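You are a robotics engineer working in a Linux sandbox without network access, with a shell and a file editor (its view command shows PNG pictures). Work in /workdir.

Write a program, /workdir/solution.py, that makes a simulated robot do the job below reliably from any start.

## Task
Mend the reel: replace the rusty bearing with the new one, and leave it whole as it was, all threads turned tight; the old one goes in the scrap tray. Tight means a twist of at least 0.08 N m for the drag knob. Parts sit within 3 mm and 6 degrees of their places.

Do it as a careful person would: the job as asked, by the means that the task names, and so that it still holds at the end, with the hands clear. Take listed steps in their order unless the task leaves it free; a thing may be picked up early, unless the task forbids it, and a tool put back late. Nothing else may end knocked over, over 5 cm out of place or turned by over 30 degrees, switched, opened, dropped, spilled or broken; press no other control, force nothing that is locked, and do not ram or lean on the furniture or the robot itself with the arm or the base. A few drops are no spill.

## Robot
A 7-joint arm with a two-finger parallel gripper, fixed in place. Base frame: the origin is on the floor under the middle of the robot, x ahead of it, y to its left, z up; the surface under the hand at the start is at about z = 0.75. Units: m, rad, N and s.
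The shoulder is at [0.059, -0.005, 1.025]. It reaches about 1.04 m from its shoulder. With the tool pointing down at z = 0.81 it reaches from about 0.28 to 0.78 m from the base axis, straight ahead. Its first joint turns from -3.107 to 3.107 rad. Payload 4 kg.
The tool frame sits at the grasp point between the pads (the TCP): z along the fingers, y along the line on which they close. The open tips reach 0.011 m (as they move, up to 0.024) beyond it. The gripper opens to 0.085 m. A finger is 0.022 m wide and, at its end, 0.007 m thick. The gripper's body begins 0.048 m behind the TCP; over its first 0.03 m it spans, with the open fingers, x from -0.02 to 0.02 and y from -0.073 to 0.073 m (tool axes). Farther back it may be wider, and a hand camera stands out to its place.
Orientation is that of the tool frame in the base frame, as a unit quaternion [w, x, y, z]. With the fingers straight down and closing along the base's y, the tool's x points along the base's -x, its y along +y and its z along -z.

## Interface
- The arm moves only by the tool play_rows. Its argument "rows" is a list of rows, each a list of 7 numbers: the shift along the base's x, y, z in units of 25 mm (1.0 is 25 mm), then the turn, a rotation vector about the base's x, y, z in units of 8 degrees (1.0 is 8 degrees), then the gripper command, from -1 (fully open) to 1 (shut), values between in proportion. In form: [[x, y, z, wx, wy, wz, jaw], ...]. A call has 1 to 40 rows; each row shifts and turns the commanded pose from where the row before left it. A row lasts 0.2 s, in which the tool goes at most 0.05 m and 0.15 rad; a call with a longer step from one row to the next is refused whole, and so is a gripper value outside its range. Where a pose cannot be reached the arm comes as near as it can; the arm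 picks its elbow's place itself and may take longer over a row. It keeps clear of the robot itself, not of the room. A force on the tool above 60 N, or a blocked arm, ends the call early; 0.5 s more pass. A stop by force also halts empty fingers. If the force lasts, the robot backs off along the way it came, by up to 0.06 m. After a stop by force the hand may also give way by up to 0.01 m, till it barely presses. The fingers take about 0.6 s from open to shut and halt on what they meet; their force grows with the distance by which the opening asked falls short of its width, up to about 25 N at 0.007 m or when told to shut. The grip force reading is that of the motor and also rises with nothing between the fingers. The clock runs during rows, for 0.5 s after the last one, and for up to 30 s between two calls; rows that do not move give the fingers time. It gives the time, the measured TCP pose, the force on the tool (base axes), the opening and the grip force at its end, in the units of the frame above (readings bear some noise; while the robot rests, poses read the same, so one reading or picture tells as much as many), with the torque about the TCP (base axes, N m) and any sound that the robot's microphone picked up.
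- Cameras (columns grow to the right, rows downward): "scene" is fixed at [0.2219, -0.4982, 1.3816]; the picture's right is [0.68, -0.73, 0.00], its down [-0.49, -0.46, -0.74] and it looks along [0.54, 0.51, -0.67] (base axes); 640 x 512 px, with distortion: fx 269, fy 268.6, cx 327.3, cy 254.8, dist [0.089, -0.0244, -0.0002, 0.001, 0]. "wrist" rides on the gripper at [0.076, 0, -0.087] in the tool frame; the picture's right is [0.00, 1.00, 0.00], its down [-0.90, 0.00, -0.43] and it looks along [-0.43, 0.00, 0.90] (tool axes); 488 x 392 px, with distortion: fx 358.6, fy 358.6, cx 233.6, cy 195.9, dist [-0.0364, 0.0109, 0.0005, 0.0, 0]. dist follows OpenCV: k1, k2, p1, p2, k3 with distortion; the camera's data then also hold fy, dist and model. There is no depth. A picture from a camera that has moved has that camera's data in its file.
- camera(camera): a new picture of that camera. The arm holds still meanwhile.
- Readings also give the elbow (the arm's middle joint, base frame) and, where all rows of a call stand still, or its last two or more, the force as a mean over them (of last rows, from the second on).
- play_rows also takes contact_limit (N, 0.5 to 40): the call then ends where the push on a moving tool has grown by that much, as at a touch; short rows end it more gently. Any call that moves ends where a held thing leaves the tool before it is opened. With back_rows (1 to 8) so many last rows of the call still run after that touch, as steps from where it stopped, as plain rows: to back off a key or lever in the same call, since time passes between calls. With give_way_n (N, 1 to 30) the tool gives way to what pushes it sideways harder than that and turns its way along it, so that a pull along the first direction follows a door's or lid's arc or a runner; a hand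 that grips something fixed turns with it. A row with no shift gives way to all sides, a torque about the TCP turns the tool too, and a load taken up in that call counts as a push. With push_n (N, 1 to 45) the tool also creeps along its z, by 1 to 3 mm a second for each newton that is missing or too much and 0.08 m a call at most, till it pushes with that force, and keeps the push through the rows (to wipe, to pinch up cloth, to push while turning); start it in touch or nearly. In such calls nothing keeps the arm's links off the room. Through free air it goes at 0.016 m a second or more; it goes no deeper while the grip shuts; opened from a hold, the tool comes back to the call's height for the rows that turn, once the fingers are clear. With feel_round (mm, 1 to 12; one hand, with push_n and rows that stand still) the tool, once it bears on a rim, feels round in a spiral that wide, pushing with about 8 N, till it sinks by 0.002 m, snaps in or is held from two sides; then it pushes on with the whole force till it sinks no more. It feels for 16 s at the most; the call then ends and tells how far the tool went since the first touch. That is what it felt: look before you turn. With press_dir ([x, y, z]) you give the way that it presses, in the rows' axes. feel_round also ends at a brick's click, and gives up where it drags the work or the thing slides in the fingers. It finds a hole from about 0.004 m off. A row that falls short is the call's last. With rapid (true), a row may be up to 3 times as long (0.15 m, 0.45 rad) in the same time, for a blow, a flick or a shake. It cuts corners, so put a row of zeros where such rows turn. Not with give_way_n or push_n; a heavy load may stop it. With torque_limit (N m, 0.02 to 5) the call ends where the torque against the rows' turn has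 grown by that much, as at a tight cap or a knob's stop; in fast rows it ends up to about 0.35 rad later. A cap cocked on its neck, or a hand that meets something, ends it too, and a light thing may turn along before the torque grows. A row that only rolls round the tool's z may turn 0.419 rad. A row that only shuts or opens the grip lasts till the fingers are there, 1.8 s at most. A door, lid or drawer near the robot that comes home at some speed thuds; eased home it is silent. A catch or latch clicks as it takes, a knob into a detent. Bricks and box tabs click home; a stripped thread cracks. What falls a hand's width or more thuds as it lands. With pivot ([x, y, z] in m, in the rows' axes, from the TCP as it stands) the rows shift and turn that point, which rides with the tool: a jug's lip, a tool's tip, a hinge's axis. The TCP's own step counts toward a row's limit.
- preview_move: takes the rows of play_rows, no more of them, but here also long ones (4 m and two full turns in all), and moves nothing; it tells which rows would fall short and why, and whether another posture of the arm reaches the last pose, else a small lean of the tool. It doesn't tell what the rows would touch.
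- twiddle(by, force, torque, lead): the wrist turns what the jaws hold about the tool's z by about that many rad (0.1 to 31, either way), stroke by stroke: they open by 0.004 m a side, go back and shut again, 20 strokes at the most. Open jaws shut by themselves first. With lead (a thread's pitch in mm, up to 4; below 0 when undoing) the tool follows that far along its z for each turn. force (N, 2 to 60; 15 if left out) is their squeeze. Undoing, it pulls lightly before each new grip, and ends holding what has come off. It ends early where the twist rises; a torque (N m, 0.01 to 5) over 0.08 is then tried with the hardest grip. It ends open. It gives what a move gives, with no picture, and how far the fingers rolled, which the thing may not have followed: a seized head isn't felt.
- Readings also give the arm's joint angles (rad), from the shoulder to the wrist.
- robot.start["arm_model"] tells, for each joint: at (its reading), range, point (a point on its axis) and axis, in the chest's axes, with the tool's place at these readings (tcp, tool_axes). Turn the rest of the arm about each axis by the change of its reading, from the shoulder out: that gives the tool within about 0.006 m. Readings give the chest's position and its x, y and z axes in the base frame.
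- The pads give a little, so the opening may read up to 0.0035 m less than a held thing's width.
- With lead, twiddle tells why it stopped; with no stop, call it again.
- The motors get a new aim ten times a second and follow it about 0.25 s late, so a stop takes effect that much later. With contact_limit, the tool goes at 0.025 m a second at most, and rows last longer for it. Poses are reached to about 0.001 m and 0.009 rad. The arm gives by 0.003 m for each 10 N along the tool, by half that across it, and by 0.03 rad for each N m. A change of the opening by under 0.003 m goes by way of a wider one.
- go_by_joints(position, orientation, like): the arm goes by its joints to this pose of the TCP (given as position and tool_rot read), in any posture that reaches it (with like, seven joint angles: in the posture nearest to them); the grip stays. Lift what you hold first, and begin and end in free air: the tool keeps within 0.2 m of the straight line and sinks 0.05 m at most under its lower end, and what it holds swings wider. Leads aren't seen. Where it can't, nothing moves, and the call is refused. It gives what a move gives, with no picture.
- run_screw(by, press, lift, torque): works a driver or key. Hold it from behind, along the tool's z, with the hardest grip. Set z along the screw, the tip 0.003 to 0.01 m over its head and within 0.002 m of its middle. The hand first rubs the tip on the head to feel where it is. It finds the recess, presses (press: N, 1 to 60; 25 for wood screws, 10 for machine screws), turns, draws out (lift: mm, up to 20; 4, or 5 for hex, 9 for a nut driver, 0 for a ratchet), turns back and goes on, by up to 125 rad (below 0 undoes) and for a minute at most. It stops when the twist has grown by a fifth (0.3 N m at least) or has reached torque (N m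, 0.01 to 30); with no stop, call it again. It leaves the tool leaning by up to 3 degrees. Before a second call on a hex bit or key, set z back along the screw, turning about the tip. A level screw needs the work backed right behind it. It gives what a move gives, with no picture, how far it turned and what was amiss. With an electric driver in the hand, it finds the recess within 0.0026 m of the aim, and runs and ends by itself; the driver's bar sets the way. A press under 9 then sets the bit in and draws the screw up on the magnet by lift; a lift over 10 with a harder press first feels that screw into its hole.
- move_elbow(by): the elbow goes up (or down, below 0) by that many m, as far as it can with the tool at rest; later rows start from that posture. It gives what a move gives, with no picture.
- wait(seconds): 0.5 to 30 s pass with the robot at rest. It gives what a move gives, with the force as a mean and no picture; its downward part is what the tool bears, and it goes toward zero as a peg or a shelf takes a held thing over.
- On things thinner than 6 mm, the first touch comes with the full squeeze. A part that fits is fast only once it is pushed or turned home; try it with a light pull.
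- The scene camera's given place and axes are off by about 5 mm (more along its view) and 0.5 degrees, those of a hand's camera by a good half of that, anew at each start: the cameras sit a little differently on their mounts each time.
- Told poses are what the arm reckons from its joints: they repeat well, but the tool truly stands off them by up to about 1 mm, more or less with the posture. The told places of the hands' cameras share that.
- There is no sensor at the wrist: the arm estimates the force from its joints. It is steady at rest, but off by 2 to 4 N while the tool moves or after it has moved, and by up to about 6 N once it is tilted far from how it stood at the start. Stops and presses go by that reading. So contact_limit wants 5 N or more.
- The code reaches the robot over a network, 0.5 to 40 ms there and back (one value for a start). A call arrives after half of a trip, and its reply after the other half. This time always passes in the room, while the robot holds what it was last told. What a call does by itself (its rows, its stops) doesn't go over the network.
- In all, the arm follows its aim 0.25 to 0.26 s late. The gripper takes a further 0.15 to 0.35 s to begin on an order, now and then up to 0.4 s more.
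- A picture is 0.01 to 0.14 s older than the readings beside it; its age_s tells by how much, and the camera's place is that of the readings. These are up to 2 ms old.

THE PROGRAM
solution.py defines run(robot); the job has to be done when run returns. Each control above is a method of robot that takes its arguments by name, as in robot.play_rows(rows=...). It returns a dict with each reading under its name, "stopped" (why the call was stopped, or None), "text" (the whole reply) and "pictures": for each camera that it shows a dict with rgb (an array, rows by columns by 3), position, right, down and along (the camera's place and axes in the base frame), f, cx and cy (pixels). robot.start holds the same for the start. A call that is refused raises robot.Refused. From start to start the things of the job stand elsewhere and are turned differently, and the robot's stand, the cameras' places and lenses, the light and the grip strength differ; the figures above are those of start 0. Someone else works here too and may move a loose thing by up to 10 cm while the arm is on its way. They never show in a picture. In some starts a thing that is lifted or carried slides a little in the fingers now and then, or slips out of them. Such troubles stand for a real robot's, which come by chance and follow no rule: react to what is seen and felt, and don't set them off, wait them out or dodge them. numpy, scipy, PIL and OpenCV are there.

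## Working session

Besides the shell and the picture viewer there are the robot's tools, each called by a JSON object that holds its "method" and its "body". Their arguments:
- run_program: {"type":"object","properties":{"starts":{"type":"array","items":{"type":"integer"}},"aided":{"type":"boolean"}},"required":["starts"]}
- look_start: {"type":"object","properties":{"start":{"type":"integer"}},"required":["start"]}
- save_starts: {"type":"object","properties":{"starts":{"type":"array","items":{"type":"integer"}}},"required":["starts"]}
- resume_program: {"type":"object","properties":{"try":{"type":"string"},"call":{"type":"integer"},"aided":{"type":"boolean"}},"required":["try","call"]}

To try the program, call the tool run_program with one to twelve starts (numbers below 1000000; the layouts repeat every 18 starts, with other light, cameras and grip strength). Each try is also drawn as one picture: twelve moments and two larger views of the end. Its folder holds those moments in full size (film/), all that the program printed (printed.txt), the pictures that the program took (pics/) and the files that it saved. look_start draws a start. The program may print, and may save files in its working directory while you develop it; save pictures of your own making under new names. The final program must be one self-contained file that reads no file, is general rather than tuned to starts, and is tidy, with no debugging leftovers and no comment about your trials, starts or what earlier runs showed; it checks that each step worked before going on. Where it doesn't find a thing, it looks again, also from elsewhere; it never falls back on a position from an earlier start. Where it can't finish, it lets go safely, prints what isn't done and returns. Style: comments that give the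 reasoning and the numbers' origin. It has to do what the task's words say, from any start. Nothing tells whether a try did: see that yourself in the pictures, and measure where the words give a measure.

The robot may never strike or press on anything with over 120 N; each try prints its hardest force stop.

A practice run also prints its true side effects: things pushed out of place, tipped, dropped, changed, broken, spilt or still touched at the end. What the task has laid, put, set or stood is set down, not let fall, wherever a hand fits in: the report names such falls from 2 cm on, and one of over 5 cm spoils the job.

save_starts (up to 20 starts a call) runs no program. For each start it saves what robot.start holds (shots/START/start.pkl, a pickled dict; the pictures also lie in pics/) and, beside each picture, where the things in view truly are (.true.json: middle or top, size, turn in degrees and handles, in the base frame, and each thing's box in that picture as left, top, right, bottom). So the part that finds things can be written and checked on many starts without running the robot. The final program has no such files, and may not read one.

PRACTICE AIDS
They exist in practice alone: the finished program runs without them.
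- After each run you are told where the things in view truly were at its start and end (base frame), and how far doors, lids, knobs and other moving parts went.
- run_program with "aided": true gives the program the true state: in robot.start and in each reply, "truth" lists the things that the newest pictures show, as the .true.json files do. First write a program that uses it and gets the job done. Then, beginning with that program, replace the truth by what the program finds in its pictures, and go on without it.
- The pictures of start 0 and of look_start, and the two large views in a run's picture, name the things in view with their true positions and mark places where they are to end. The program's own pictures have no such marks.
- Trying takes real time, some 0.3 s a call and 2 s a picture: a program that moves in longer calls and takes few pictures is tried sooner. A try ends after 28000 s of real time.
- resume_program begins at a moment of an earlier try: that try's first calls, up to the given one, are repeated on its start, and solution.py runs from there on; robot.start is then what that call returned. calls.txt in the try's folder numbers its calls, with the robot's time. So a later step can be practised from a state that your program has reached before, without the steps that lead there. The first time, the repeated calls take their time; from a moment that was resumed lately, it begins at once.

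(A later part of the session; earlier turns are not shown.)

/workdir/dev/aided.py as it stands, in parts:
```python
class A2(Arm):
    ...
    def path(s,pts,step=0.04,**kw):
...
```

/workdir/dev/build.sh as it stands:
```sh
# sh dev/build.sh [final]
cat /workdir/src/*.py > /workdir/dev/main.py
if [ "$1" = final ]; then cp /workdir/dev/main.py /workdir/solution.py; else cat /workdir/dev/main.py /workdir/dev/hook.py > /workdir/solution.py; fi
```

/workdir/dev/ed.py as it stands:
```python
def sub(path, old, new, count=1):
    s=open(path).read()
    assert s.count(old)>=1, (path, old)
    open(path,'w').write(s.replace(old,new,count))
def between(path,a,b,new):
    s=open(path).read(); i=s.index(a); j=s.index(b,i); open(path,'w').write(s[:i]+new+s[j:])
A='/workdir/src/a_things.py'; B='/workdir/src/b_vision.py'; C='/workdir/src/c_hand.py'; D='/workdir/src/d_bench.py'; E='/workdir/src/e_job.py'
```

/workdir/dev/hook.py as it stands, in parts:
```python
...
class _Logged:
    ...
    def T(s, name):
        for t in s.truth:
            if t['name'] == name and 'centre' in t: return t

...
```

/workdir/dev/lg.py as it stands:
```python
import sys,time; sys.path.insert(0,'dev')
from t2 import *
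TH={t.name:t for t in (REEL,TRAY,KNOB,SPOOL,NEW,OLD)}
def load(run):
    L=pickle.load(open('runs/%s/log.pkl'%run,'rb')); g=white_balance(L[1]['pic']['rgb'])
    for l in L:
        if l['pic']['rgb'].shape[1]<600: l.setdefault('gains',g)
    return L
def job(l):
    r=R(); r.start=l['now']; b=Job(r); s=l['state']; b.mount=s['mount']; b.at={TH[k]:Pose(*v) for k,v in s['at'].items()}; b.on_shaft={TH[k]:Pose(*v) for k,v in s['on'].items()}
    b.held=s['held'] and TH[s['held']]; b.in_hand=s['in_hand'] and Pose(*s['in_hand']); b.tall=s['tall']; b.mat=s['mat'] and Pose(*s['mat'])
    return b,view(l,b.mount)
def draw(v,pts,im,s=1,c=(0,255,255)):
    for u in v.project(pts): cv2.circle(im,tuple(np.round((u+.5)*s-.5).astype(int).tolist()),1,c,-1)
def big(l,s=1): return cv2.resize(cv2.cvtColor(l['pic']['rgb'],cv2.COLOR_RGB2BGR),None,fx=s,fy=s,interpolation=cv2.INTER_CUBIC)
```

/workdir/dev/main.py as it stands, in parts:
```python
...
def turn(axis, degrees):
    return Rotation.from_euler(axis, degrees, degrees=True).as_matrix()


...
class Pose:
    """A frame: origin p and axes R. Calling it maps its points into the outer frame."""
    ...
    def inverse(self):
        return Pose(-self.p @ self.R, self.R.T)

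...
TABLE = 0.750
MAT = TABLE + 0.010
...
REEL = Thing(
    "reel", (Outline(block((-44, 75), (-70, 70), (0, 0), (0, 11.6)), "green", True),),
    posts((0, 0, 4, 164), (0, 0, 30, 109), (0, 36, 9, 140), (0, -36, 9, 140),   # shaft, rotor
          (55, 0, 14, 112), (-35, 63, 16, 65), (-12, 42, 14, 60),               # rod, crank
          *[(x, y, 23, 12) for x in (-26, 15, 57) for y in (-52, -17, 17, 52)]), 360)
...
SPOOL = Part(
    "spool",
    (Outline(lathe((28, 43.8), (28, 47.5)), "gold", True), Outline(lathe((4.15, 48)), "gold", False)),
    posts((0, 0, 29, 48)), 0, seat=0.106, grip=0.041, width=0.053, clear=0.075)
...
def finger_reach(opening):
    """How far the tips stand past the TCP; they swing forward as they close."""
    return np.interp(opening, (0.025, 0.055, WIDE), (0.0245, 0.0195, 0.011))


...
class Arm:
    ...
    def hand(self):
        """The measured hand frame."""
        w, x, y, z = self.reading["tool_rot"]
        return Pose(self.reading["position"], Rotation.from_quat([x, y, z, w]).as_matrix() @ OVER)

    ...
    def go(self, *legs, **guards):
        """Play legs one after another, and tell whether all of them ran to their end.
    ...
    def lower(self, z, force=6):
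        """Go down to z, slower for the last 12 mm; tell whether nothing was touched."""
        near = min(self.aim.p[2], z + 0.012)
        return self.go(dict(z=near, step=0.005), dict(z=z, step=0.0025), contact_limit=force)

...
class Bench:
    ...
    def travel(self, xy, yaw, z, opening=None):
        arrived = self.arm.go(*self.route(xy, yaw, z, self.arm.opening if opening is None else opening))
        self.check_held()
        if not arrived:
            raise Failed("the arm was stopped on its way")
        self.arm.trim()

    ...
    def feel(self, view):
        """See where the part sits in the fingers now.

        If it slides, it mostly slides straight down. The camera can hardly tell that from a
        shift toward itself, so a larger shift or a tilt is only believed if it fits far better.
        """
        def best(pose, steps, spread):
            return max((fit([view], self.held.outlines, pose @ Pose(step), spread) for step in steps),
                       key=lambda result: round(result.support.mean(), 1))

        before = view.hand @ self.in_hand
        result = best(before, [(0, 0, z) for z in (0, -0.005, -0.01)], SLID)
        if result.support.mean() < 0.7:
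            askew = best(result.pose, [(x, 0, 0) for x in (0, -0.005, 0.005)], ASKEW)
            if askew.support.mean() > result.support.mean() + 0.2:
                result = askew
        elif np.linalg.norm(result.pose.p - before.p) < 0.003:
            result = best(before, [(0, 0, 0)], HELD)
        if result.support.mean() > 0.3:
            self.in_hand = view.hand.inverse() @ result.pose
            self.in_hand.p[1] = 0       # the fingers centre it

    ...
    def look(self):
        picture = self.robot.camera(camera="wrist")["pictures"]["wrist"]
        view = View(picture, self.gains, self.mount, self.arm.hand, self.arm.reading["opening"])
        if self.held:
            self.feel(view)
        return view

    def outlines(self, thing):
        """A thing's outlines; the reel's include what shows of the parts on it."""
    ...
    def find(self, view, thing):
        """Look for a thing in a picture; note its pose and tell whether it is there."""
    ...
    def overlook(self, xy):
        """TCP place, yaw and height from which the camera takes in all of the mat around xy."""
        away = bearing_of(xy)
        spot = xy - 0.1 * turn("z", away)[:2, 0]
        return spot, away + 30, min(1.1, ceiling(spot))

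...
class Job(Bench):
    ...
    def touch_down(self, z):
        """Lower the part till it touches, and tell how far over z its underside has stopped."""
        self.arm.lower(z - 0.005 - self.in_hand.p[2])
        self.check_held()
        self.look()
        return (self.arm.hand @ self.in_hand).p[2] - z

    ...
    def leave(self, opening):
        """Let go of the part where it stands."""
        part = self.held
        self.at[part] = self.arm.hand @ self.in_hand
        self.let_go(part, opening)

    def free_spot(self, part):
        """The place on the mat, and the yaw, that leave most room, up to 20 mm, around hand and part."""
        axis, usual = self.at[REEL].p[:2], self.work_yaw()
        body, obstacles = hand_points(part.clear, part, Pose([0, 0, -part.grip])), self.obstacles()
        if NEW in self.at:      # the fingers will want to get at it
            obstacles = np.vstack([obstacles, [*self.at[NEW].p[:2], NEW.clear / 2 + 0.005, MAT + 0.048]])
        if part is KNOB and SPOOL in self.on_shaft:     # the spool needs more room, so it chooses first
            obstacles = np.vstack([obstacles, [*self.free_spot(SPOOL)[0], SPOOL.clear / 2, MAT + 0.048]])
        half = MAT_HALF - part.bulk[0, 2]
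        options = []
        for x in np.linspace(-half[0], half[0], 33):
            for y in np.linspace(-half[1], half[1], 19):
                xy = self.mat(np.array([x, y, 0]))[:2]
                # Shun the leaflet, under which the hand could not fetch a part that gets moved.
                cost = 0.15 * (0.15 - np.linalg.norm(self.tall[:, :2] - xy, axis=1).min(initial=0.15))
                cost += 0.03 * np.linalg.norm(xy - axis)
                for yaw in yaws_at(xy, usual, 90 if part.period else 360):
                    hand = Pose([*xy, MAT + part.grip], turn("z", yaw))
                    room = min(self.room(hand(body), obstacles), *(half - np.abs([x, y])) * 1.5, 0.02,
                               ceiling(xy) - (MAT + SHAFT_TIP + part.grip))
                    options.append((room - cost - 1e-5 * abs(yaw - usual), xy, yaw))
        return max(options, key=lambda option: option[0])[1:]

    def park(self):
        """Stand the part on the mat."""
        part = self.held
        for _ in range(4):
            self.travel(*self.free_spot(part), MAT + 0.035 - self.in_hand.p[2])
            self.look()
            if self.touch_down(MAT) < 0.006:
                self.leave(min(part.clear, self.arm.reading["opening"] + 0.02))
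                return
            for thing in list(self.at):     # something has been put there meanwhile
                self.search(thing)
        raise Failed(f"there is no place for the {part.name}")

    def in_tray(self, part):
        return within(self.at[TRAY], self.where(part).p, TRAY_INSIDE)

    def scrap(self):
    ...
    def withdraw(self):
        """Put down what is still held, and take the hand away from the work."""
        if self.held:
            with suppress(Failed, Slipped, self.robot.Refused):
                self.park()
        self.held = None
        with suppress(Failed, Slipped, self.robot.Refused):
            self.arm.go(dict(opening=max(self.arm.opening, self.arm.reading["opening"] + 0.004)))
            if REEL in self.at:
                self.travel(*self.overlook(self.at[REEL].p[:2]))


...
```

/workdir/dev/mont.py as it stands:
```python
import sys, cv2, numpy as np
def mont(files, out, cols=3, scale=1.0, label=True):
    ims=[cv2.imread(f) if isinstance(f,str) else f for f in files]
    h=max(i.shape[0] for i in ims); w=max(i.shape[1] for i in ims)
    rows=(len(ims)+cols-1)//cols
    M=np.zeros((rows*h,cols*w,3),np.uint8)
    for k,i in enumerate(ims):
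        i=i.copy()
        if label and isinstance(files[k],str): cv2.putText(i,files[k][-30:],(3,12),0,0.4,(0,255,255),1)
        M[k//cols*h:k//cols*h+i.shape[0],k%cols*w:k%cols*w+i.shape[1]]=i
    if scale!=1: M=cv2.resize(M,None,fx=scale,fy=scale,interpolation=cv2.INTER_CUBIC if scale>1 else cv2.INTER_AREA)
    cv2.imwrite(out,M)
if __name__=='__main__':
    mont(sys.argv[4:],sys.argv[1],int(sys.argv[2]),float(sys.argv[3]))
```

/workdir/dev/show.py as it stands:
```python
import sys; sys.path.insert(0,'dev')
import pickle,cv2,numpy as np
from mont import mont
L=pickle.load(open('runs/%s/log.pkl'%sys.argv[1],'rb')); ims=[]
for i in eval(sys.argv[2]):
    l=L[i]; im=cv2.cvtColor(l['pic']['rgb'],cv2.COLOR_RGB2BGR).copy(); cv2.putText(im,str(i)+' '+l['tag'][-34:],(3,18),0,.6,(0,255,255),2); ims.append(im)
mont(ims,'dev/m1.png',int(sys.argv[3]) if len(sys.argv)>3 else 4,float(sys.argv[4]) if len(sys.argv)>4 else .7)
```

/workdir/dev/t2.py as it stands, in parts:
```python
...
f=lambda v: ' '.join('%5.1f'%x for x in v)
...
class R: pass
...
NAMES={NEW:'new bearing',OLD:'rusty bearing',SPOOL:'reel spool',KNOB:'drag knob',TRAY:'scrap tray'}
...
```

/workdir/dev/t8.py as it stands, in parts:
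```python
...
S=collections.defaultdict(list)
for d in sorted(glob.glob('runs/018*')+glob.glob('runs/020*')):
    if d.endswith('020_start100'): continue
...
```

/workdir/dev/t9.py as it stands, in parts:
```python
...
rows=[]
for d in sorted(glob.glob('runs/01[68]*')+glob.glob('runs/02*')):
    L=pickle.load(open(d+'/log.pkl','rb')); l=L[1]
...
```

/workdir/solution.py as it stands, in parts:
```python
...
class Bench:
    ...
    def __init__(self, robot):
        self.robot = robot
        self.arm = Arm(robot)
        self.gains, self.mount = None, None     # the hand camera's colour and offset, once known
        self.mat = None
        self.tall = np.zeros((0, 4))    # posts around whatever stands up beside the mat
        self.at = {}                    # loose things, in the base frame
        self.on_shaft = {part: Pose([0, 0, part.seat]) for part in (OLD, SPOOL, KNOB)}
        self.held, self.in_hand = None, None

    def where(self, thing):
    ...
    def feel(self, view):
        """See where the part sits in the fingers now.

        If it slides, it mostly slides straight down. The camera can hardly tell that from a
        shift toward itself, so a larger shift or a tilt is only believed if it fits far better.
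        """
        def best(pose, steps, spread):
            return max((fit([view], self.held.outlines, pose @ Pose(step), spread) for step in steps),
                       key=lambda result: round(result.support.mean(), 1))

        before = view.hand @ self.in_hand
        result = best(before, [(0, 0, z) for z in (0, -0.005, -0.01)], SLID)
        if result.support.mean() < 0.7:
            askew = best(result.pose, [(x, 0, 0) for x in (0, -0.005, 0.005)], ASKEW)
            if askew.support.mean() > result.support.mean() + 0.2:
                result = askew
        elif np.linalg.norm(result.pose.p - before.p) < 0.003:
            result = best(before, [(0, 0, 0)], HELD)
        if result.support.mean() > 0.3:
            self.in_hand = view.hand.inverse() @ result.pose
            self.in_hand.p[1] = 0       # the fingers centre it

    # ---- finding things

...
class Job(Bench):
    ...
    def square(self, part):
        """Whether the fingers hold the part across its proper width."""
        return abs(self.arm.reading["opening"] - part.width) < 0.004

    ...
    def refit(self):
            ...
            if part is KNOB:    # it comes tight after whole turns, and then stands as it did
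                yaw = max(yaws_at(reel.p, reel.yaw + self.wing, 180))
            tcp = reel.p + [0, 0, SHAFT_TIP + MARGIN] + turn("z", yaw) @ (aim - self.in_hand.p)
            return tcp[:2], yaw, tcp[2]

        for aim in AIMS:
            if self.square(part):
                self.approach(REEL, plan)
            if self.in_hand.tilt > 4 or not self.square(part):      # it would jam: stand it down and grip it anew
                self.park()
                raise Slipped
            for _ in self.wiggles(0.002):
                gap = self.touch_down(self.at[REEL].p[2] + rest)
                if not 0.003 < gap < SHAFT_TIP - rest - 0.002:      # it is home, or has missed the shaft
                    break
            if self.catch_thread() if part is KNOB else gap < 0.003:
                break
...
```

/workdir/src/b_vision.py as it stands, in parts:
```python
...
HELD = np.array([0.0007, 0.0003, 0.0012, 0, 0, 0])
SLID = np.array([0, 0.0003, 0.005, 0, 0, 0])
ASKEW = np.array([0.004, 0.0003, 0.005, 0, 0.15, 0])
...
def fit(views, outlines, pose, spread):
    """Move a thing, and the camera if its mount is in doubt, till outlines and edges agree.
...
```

View /workdir/dev/m1.png

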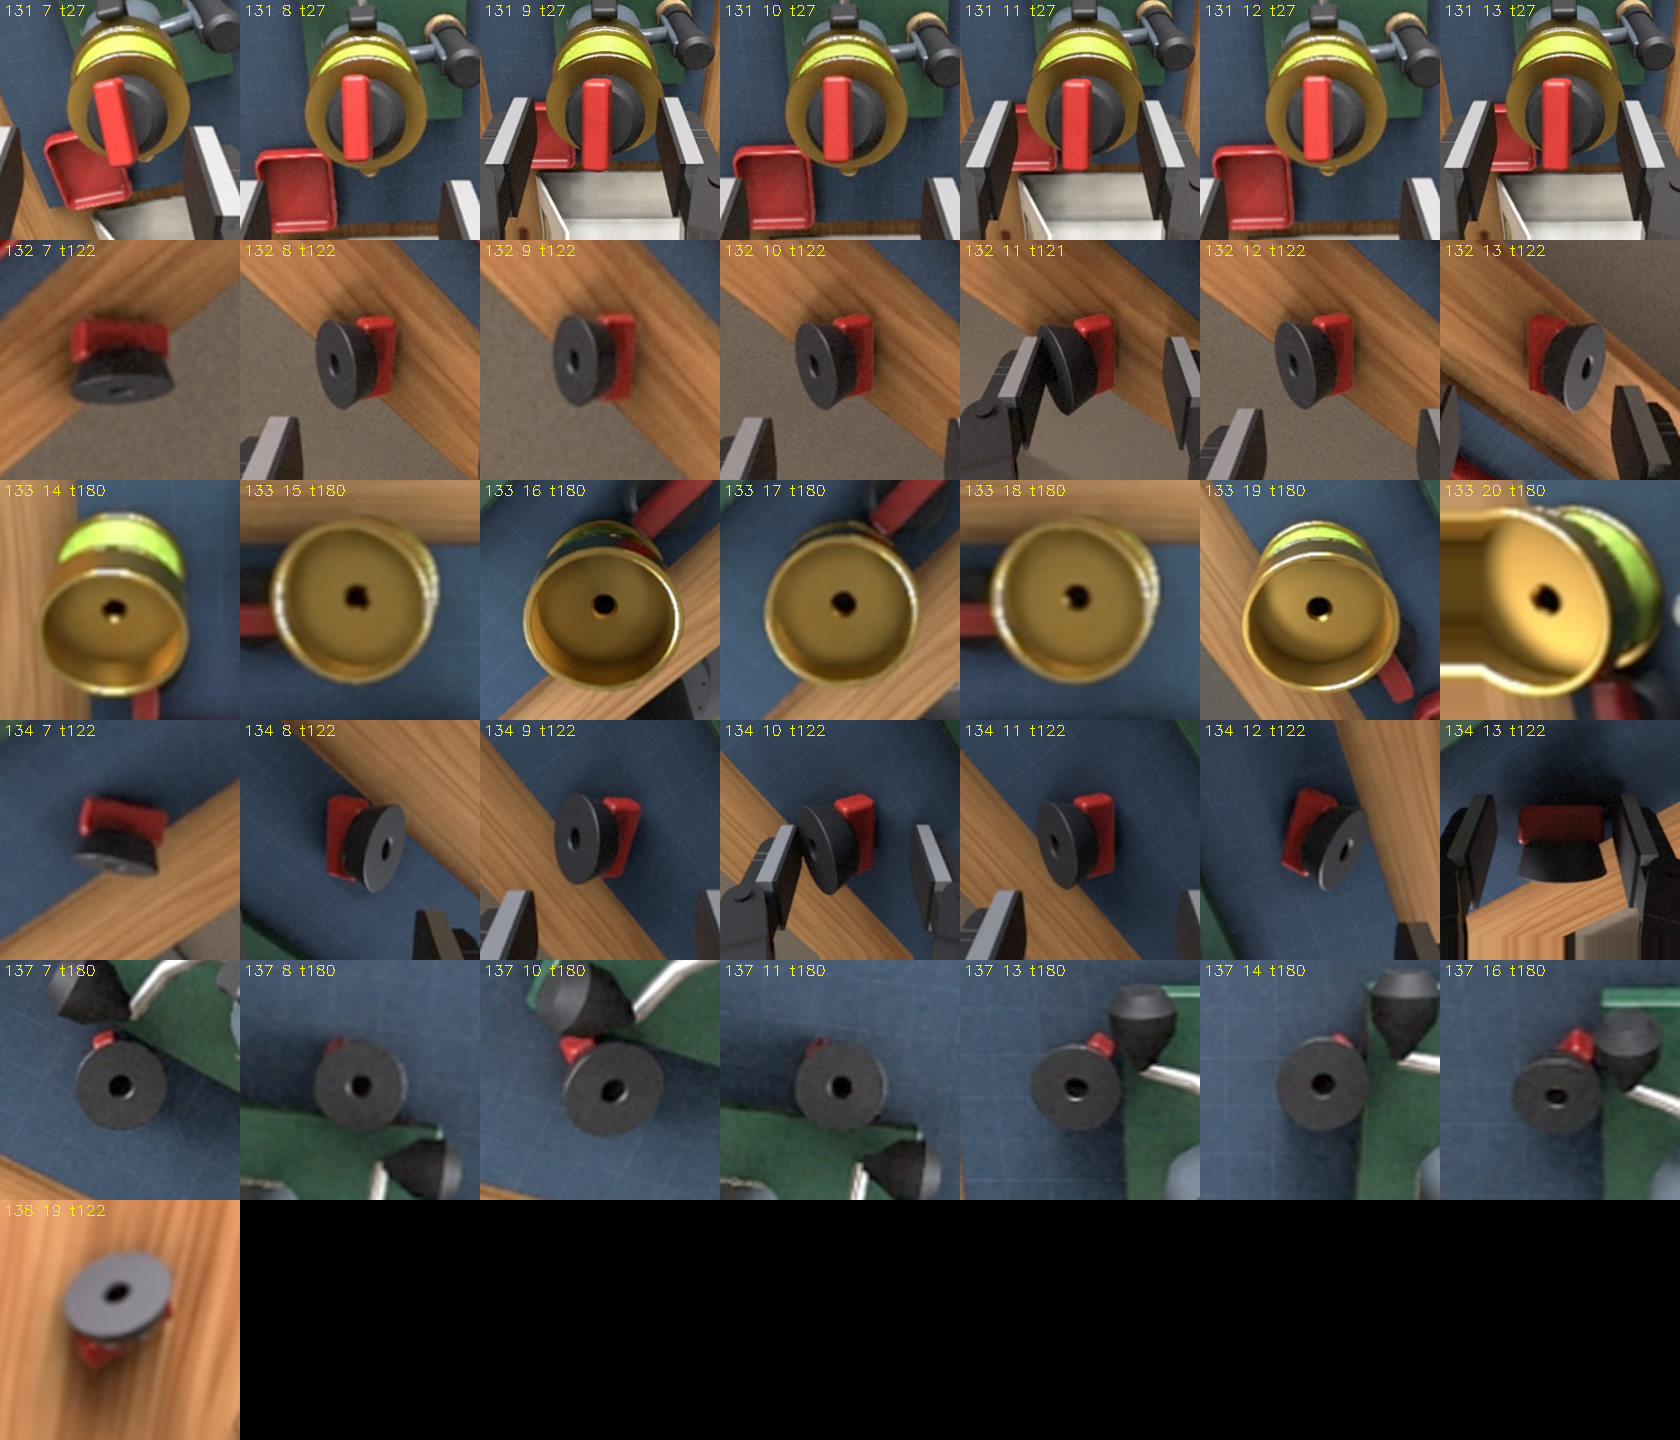

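```bash
cd /workdir && cat > /tmp/e2.py <<'EOF'
import sys; sys.path.insert(0,'/workdir/dev')
from ed import *
between(D,'''        def best(pose, steps, spread):''','''        if result.support.mean() > 0.3:''','''        def best(drops, tilts, spread):
            starts = [Pose(before(pivot - [0, 0, drop]), before.R @ turn("y", tilt)) @ Pose(-pivot)
                      for drop in drops for tilt in tilts]
            return max((fit([view], self.held.outlines, start, spread) for start in starts),
                       key=lambda result: round(result.support.mean(), 1))

        before, pivot = view.hand @ self.in_hand, self.held.outlines[0].points.mean(0)
        result = best((0, 0.005, 0.01, 0.015, 0.02), [0], SLID)
        if result.support.mean() < 0.7:
            askew = best((0, 0.007, 0.014), (0, -15, 15, -30, 30, -45, 45), ASKEW)
            if askew.support.mean() > result.support.mean() + 0.2:
                result = askew
        elif np.linalg.norm(result.pose.p - before.p) < 0.003:
            result = best([0], [0], HELD)
''')
between(E,'''    def park(self):''','''    def in_tray(''','''    def park(self):
        """Stand the part on the mat."""
        part = self.held
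        for last_try in (False, True):
            self.travel(*self.free_spot(part), MAT + 0.035 - self.in_hand.p[2])
            self.look()
            if self.touch_down(MAT) < 0.006 or last_try:
                break
            # Either it hangs lower than it seems, or something has been put there meanwhile.
            self.travel(*self.overlook(self.at[REEL].p[:2]))
            view = self.look()
            for thing in list(self.at):
                self.find(view, thing)
        self.leave(min(part.clear, self.arm.reading["opening"] + 0.02))

''')
sub(E,'''room - cost - 1e-5 * abs(yaw - usual)''','''room - cost - 3e-5 * abs(yaw - usual)''')
between(E,'''        if self.held:
            with suppress''','''            if REEL in self.at:''','''        mishaps = (Failed, Slipped, self.robot.Refused)
        with suppress(*mishaps):
            if self.held:
                self.park()
        with suppress(*mishaps):
            if self.held:       # there was no way to a free place, so it goes on whatever is below
                self.arm.lower(TABLE + finger_reach(0))
        with suppress(*mishaps):
            self.held = None
            self.arm.go(dict(opening=max(self.arm.opening, self.arm.reading["opening"] + 0.004)))
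''')
EOF
python3 /tmp/e2.py && sh dev/build.sh && cat dev/t5.py && python3 dev/t5.py | tail -30
cat > dev/t14.py <<'EOF'
import sys,glob; sys.path.insert(0,'dev')
from lg import *
# feel() on logged pictures with a part in hand: error against the truth
for d in sorted(glob.glob(sys.argv[1])):
    L=load(d[5:]); out=[]
    for i,l in enumerate(L):
        if not l['state']['held']: continue
        b,v=job(l); t=T(l,NAMES[b.held]); 
        if not t: continue
        t0=time.process_time(); b.feel(v); c=(v.hand@b.in_hand)(np.array([0,0,b.held.bulk[0,3]/2])); e=(v.hand.R.T@(c-t['centre']))*1000
        if abs(e).max()>2.6 or abs(b.in_hand.tilt-t['tilt'])>3: out.append('%d %s e %s tilt %.0f/%.0f %.1fs'%(i,b.held.name,f(e),b.in_hand.tilt,t['tilt'],time.process_time()-t0))
    print(d,out[:6])
EOF
python3 dev/t14.py 'runs/020*'
```

```text
import sys,time; sys.path.insert(0,'dev')
from t2 import *
ims=[]
for n,L in logs('runs/01[23]*'):
    b0=bench(n,L); r=R(); r.start=L[0]['now']; b=Job(r); b.mount=b0.mount; b.at=b0.at
    V=[view(l,b.mount) for l in L if l['tag'] in('overview','calib')]; b.chart(V); k=b.at[REEL]
    for th in (TRAY,NEW): assert any(b.find(v,th) for v in V)
    out=n
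    for part in (KNOB,SPOOL):
        b.forget(part); b.held=part; b.in_hand=Pose([0,0,-part.grip]); t=time.process_time(); xy,yaw=b.free_spot(part)
        room=b.room(Pose([*xy,MAT+part.grip],turn('z',yaw))(b.body(part.clear)),b.obstacles())
        out+=f' | {f((xy-k.p[:2])*1000)} yaw {yaw:.0f} room {room*1000:.0f} {time.process_time()-t:.1f}s'; b.at[part]=Pose([*xy,MAT],turn('z',yaw))
    b.held=None; out+=f' grip yaws {[round(b.grip_yaw(p)) for p in (NEW,SPOOL,KNOB)]}'
    b.forget(OLD); b.held=OLD; b.in_hand=Pose([0,0,-OLD.grip]); tray=b.at[TRAY]
    out+=' tray '+' '.join(f"{y:.0f}:"+'/'.join('%.0f'%(1000*b.room(Pose(tray(np.array([x,0,.0285])),turn('z',y))(b.body(.025)),b.obstacles(without=TRAY))) for x in (-.007,0,.007)) for y in yaws_at(tray.p,tray.yaw,90))
    print(out)
    im=np.zeros((320,320,3),np.uint8); px=lambda p:tuple(np.round((np.array(p[:2])-k.p[:2])*500+160).astype(int)[::-1].tolist())
    for o in b.obstacles(): cv2.circle(im,px(o),max(1,int(o[2]*500)),(255,255,255) if o[3]>1 else (0,255,0),1)
    cv2.polylines(im,[np.array([px(b.mat(np.r_[MAT_HALF*s,0])) for s in((1,1),(1,-1),(-1,-1),(-1,1))])],True,(255,0,0)); cv2.putText(im,n,(3,12),0,.4,(0,255,255)); ims.append(im)
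mont(ims,'dev/m1.png',4,1)
012_start1 | -91.8 -60.7 yaw 270 room 8 2.9s | -73.0 113.3 yaw 270 room 18 0.6s grip yaws [270, 270, 270] tray -0:-0/-3/2 90:-0/-3/1 180:-0/-3/2 270:4/11/18
012_start2 | -91.8 -62.8 yaw 270 room 8 2.3s | -73.0 130.1 yaw 270 room 32 0.5s grip yaws [270, 270, 270] tray -0:4/10/12 90:-2/-1/-2 180:4/10/12 270:14/19/23
012_start5 | -91.8 -60.7 yaw 270 room 8 2.3s | -73.0 113.3 yaw 270 room 18 0.6s grip yaws [270, 270, 270] tray -0:-2/5/5 90:-2/-3/0 180:-2/5/5 270:6/12/18
013_start0 | -91.8 -62.8 yaw 270 room 8 2.1s | -73.0 111.2 yaw 270 room 17 0.4s grip yaws [270, 270, 270] tray -0:2/0/5 90:-1/-2/-1 180:2/0/5 270:7/14/21
013_start11 | -91.8  81.0 yaw 180 room 17 2.4s | -73.0 -113.3 yaw 270 room 26 0.6s grip yaws [300, 270, 180] tray 104:34/34/34 194:16/16/17 284:41/41/38
013_start12 | -91.8 -60.7 yaw 271 room 9 2.6s | -73.0 113.3 yaw 271 room 18 0.6s grip yaws [271, 271, 271] tray -0:-1/6/13 90:-1/-3/1 180:-1/6/13 270:15/20/23
013_start3 | -91.8 -60.7 yaw 271 room 9 2.6s | -73.0 113.3 yaw 271 room 18 0.6s grip yaws [271, 271, 271] tray -0:0/-3/2 90:-0/-3/-0 180:0/-3/2 270:4/11/18
013_start4 | -93.8 -60.7 yaw 271 room 10 2.8s | -75.0 113.3 yaw 271 room 20 0.4s grip yaws [271, 271, 271] tray -0:8/8/9 90:8/8/8 180:8/8/9 270:10/15/21
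013_start6 | -91.8 -52.6 yaw 270 room 8 2.6s | -73.0 111.3 yaw 270 room 17 0.6s grip yaws [270, 270, 270] tray -1:-3/3/7 89:-3/-0/-2 179:-3/3/7 269:8/11/17
013_start7 | -93.8 -60.8 yaw 270 room 10 2.5s | -75.0 113.2 yaw 270 room 20 0.6s grip yaws [270, 270, 270] tray -1:-1/-1/-1 89:-2/-2/-2 179:-1/-1/-1 269:-2/2/9
013_start9 | -91.8 -60.8 yaw 270 room 8 2.6s | -73.0 113.2 yaw 270 room 18 0.5s grip yaws [270, 270, 270] tray -0:4/2/7 90:0/1/0 180:4/2/7 270:8/14/21
runs/020_start100 []
runs/020_start112 []
runs/020_start113 []
runs/020_start114 []
runs/020_start115 []
runs/020_start116 []
runs/020_start117 []
runs/020_start118 ['25 spool e   9.5   1.8 -10.8 tilt 31/35 0.6s', '26 spool e  16.6   1.5   8.7 tilt 0/43 0.5s', '27 spool e  16.5   1.6   8.5 tilt 0/43 0.6s', '28 spool e  16.7   1.6   8.8 tilt 0/43 0.6s', '29 spool e  16.7   1.2   8.7 tilt 0/43 0.5s', '30 spool e   0.2   2.0  -1.7 tilt 47/43 0.5s']
runs/020_start119 []
runs/020_start120 []
runs/020_start121 []
runs/020_start122 []
```

```bash
cd /workdir && python3 dev/show.py 020_start118 "[23,24,25,26,29,30]" 3 1.0; python3 - <<'EOF'
import sys; sys.path.insert(0,'/workdir/dev')
from lg import *
L=load('020_start118')
for i in (23,24,25,26,29,30):
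    l=L[i]; b,v=job(l); t=T(l,'reel spool'); print(i,l['tag'],f(v.hand.inverse()(np.array(t['centre']))*1000),t['tilt'],t['yaw'],f(b.in_hand.p*1000),l['now']['opening'], fit([v],SPOOL.outlines,v.hand@b.in_hand,SLID).support)
EOF
```

```text
23 move:spool/fetch:spool/reach_for:spool/approach:spool  -0.3  -0.3 -76.7 0 -90.0  -0.4   0.0 -20.8 0.0747 [0. 0.]
24 move:spool/fetch:spool/reach_for:spool  -0.8  -0.6 -16.7 0 -90.0  -0.4   0.0 -20.8 0.0747 [0.02409639 0.        ]
25 move:spool/refit/approach:reel -13.9  -1.8 -27.5 35 -90.0   0.1  -0.0 -40.6 0.0533 [0.10752688 0.23076923]
26 move:spool/refit/touch_down -16.5  -1.5 -25.3 43 -90.0   0.1  -0.0 -40.6 0.0533 [0.03191489 0.        ]
29 move:spool/refit/approach:reel -16.6  -1.2 -25.3 43 -90.0   0.1  -0.0 -40.6 0.0533 [0.02197802 0.        ]
30 move:spool/refit/touch_down -16.3  -2.0 -24.6 43 -90.0   0.1  -0.0 -40.6 0.0533 [0.05319149 0.        ]
```

View /workdir/dev/m1.png

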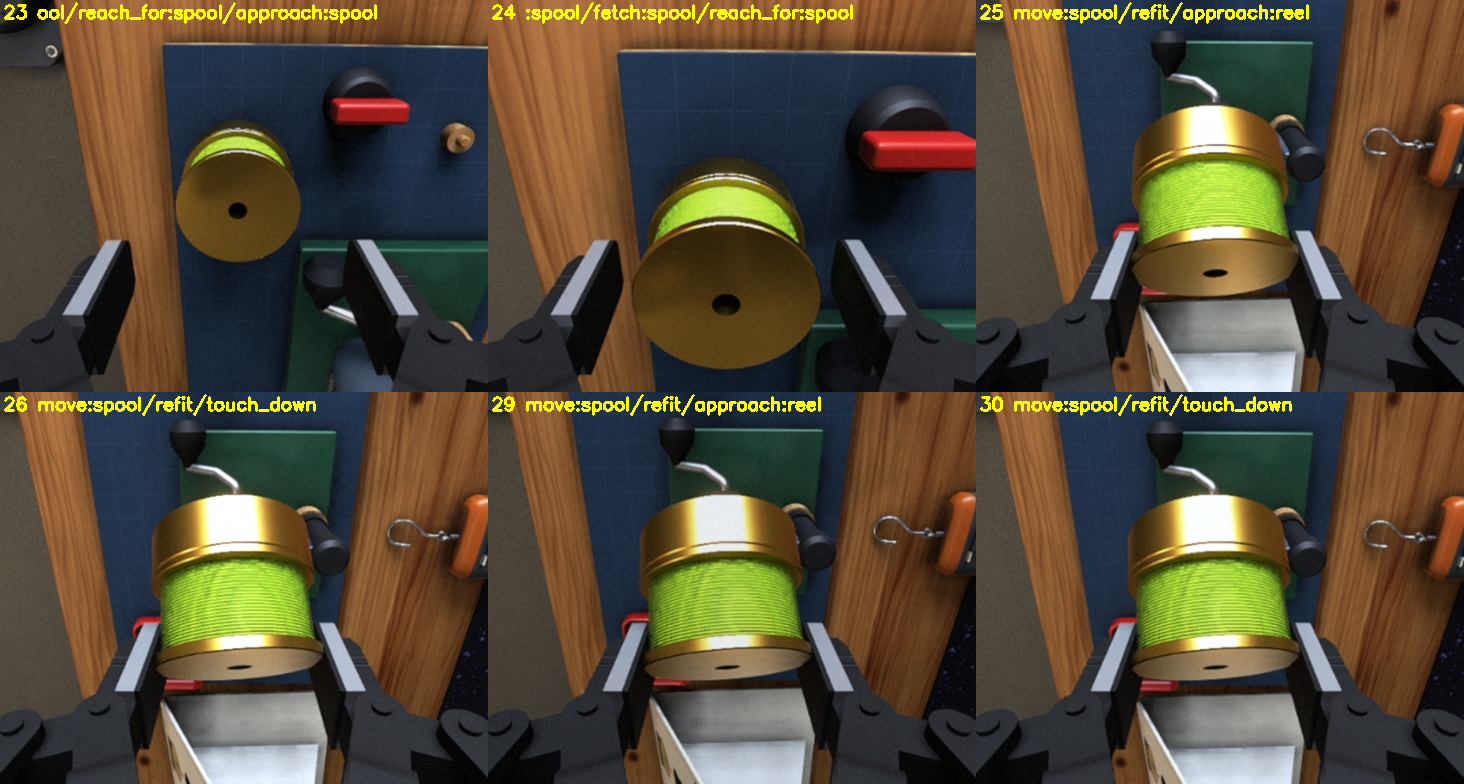

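```bash
cd /workdir && cat > dev/t15.py <<'EOF'
import sys,glob; sys.path.insert(0,'dev')
from lg import *
from collections import defaultdict
S=defaultdict(list)
for d in sorted(glob.glob('runs/018*')+glob.glob('runs/02*')):
    L=load(d[5:])
    for i,l in enumerate(L):
        if not l['state']['held']: continue
        b,v=job(l); t=T(l,NAMES[b.held]); 
        if not t: continue
        b.feel(v); s=fit([v],b.held.outlines,v.hand@b.in_hand,HELD).support
        S[b.held.name].append((round(s.mean(),2),d[5:].replace('start',''),i,t['tilt'],l['tag'].split('/')[-1]))
for k,v in S.items(): v.sort(); print(k,len(v),np.percentile([x[0] for x in v],[5,25,50]),v[:14])
EOF
python3 dev/t15.py
```

```text
drag knob 124 [0.66 0.77 0.79] [(np.float64(0.61), '018_100', 7, 0, 'park'), (np.float64(0.61), '018_106', 7, 0, 'park'), (np.float64(0.61), '018_106', 8, 0, 'touch_down'), (np.float64(0.62), '020_120', 7, 0, 'park'), (np.float64(0.63), '018_108', 7, 0, 'park'), (np.float64(0.64), '021_133', 10, 1, 'park'), (np.float64(0.66), '018_103', 7, 0, 'park'), (np.float64(0.66), '018_103', 32, 0, 'touch_down'), (np.float64(0.66), '018_106', 31, 0, 'touch_down'), (np.float64(0.68), '018_111', 31, 0, 'touch_down'), (np.float64(0.69), '020_120', 8, 0, 'touch_down'), (np.float64(0.72), '018_110', 33, 0, 'touch_down'), (np.float64(0.73), '018_100', 8, 0, 'touch_down'), (np.float64(0.73), '018_107', 31, 0, 'touch_down')]
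spool 166 [0.03   0.6625 0.77  ] [(np.float64(0.02), '020_118', 28, 43, 'touch_down'), (np.float64(0.02), '020_118', 46, 43, 'touch_down'), (np.float64(0.02), '020_118', 50, 42, 'search:reel'), (np.float64(0.02), '020_118', 52, 42, 'search:reel'), (np.float64(0.02), '020_118', 55, 42, 'search:tray'), (np.float64(0.02), '020_118', 56, 42, 'search:old'), (np.float64(0.03), '020_118', 26, 43, 'touch_down'), (np.float64(0.03), '020_118', 29, 43, 'approach:reel'), (np.float64(0.03), '020_118', 31, 43, 'approach:reel'), (np.float64(0.03), '020_118', 33, 42, 'approach:reel'), (np.float64(0.03), '020_118', 34, 43, 'touch_down'), (np.float64(0.03), '020_118', 36, 43, 'touch_down'), (np.float64(0.03), '020_118', 37, 42, 'approach:reel'), (np.float64(0.03), '020_118', 38, 43, 'touch_down')]
old bearing 52 [0.711 0.74  0.76 ] [(np.float64(0.68), '018_101', 16, 0, 'touch_down'), (np.float64(0.7), '020_117', 16, 0, 'touch_down'), (np.float64(0.7), '020_119', 15, 1, 'approach:tray'), (np.float64(0.72), '018_107', 16, 0, 'touch_down'), (np.float64(0.72), '020_121', 15, 0, 'approach:tray'), (np.float64(0.72), '020_122', 15, 0, 'approach:tray'), (np.float64(0.73), '018_101', 15, 0, 'approach:tray'), (np.float64(0.73), '018_105', 15, 0, 'approach:tray'), (np.float64(0.73), '018_105', 16, 0, 'touch_down'), (np.float64(0.73), '020_119', 16, 1, 'touch_down'), (np.float64(0.74), '018_107', 15, 0, 'approach:tray'), (np.float64(0.74), '018_110', 15, 1, 'approach:tray'), (np.float64(0.74), '020_120', 16, 0, 'touch_down'), (np.float64(0.74), '020_122', 16, 0, 'touch_down')]
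new bearing 64 [0.7715 0.8    1.    ] [(np.float64(0.75), '020_100', 30, 0, 'touch_down'), (np.float64(0.76), '020_122', 21, 1, 'touch_down'), (np.float64(0.77), '018_104', 21, 0, 'touch_down'), (np.float64(0.77), '018_106', 21, 0, 'touch_down'), (np.float64(0.78), '018_100', 21, 1, 'touch_down'), (np.float64(0.78), '018_103', 22, 0, 'touch_down'), (np.float64(0.78), '020_117', 21, 1, 'touch_down'), (np.float64(0.79), '018_108', 21, 0, 'touch_down'), (np.float64(0.79), '018_109', 21, 0, 'touch_down'), (np.float64(0.79), '018_110', 23, 1, 'touch_down'), (np.float64(0.79), '020_115', 21, 1, 'touch_down'), (np.float64(0.79), '020_116', 21, 0, 'touch_down'), (np.float64(0.79), '021_136', 30, 1, 'touch_down'), (np.float64(0.8), '018_102', 21, 0, 'touch_down')]
```

```bash
cd /workdir && cat > /tmp/e3.py <<'EOF'
import sys; sys.path.insert(0,'/workdir/dev')
from ed import *
sub(D,'''            self.in_hand.p[1] = 0       # the fingers centre it
''','''            self.in_hand.p[1] = 0       # the fingers centre it
        self.askew = result.support.mean() <= 0.3 or self.in_hand.tilt > 4
''')
sub(D,'''        self.held, self.in_hand = None, None
''','''        self.held, self.in_hand, self.askew = None, None, False
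''')
sub(E,'''            if self.in_hand.tilt > 4 or not self.square(part):      # it would jam''','''            if self.askew or not self.square(part):     # it would jam''')
EOF
python3 /tmp/e3.py && sh dev/build.sh && python3 -c "import ast;ast.parse(open('solution.py').read())" && grep -n "^DROP" solution.py
```

```text
1160:DROP = 0
```

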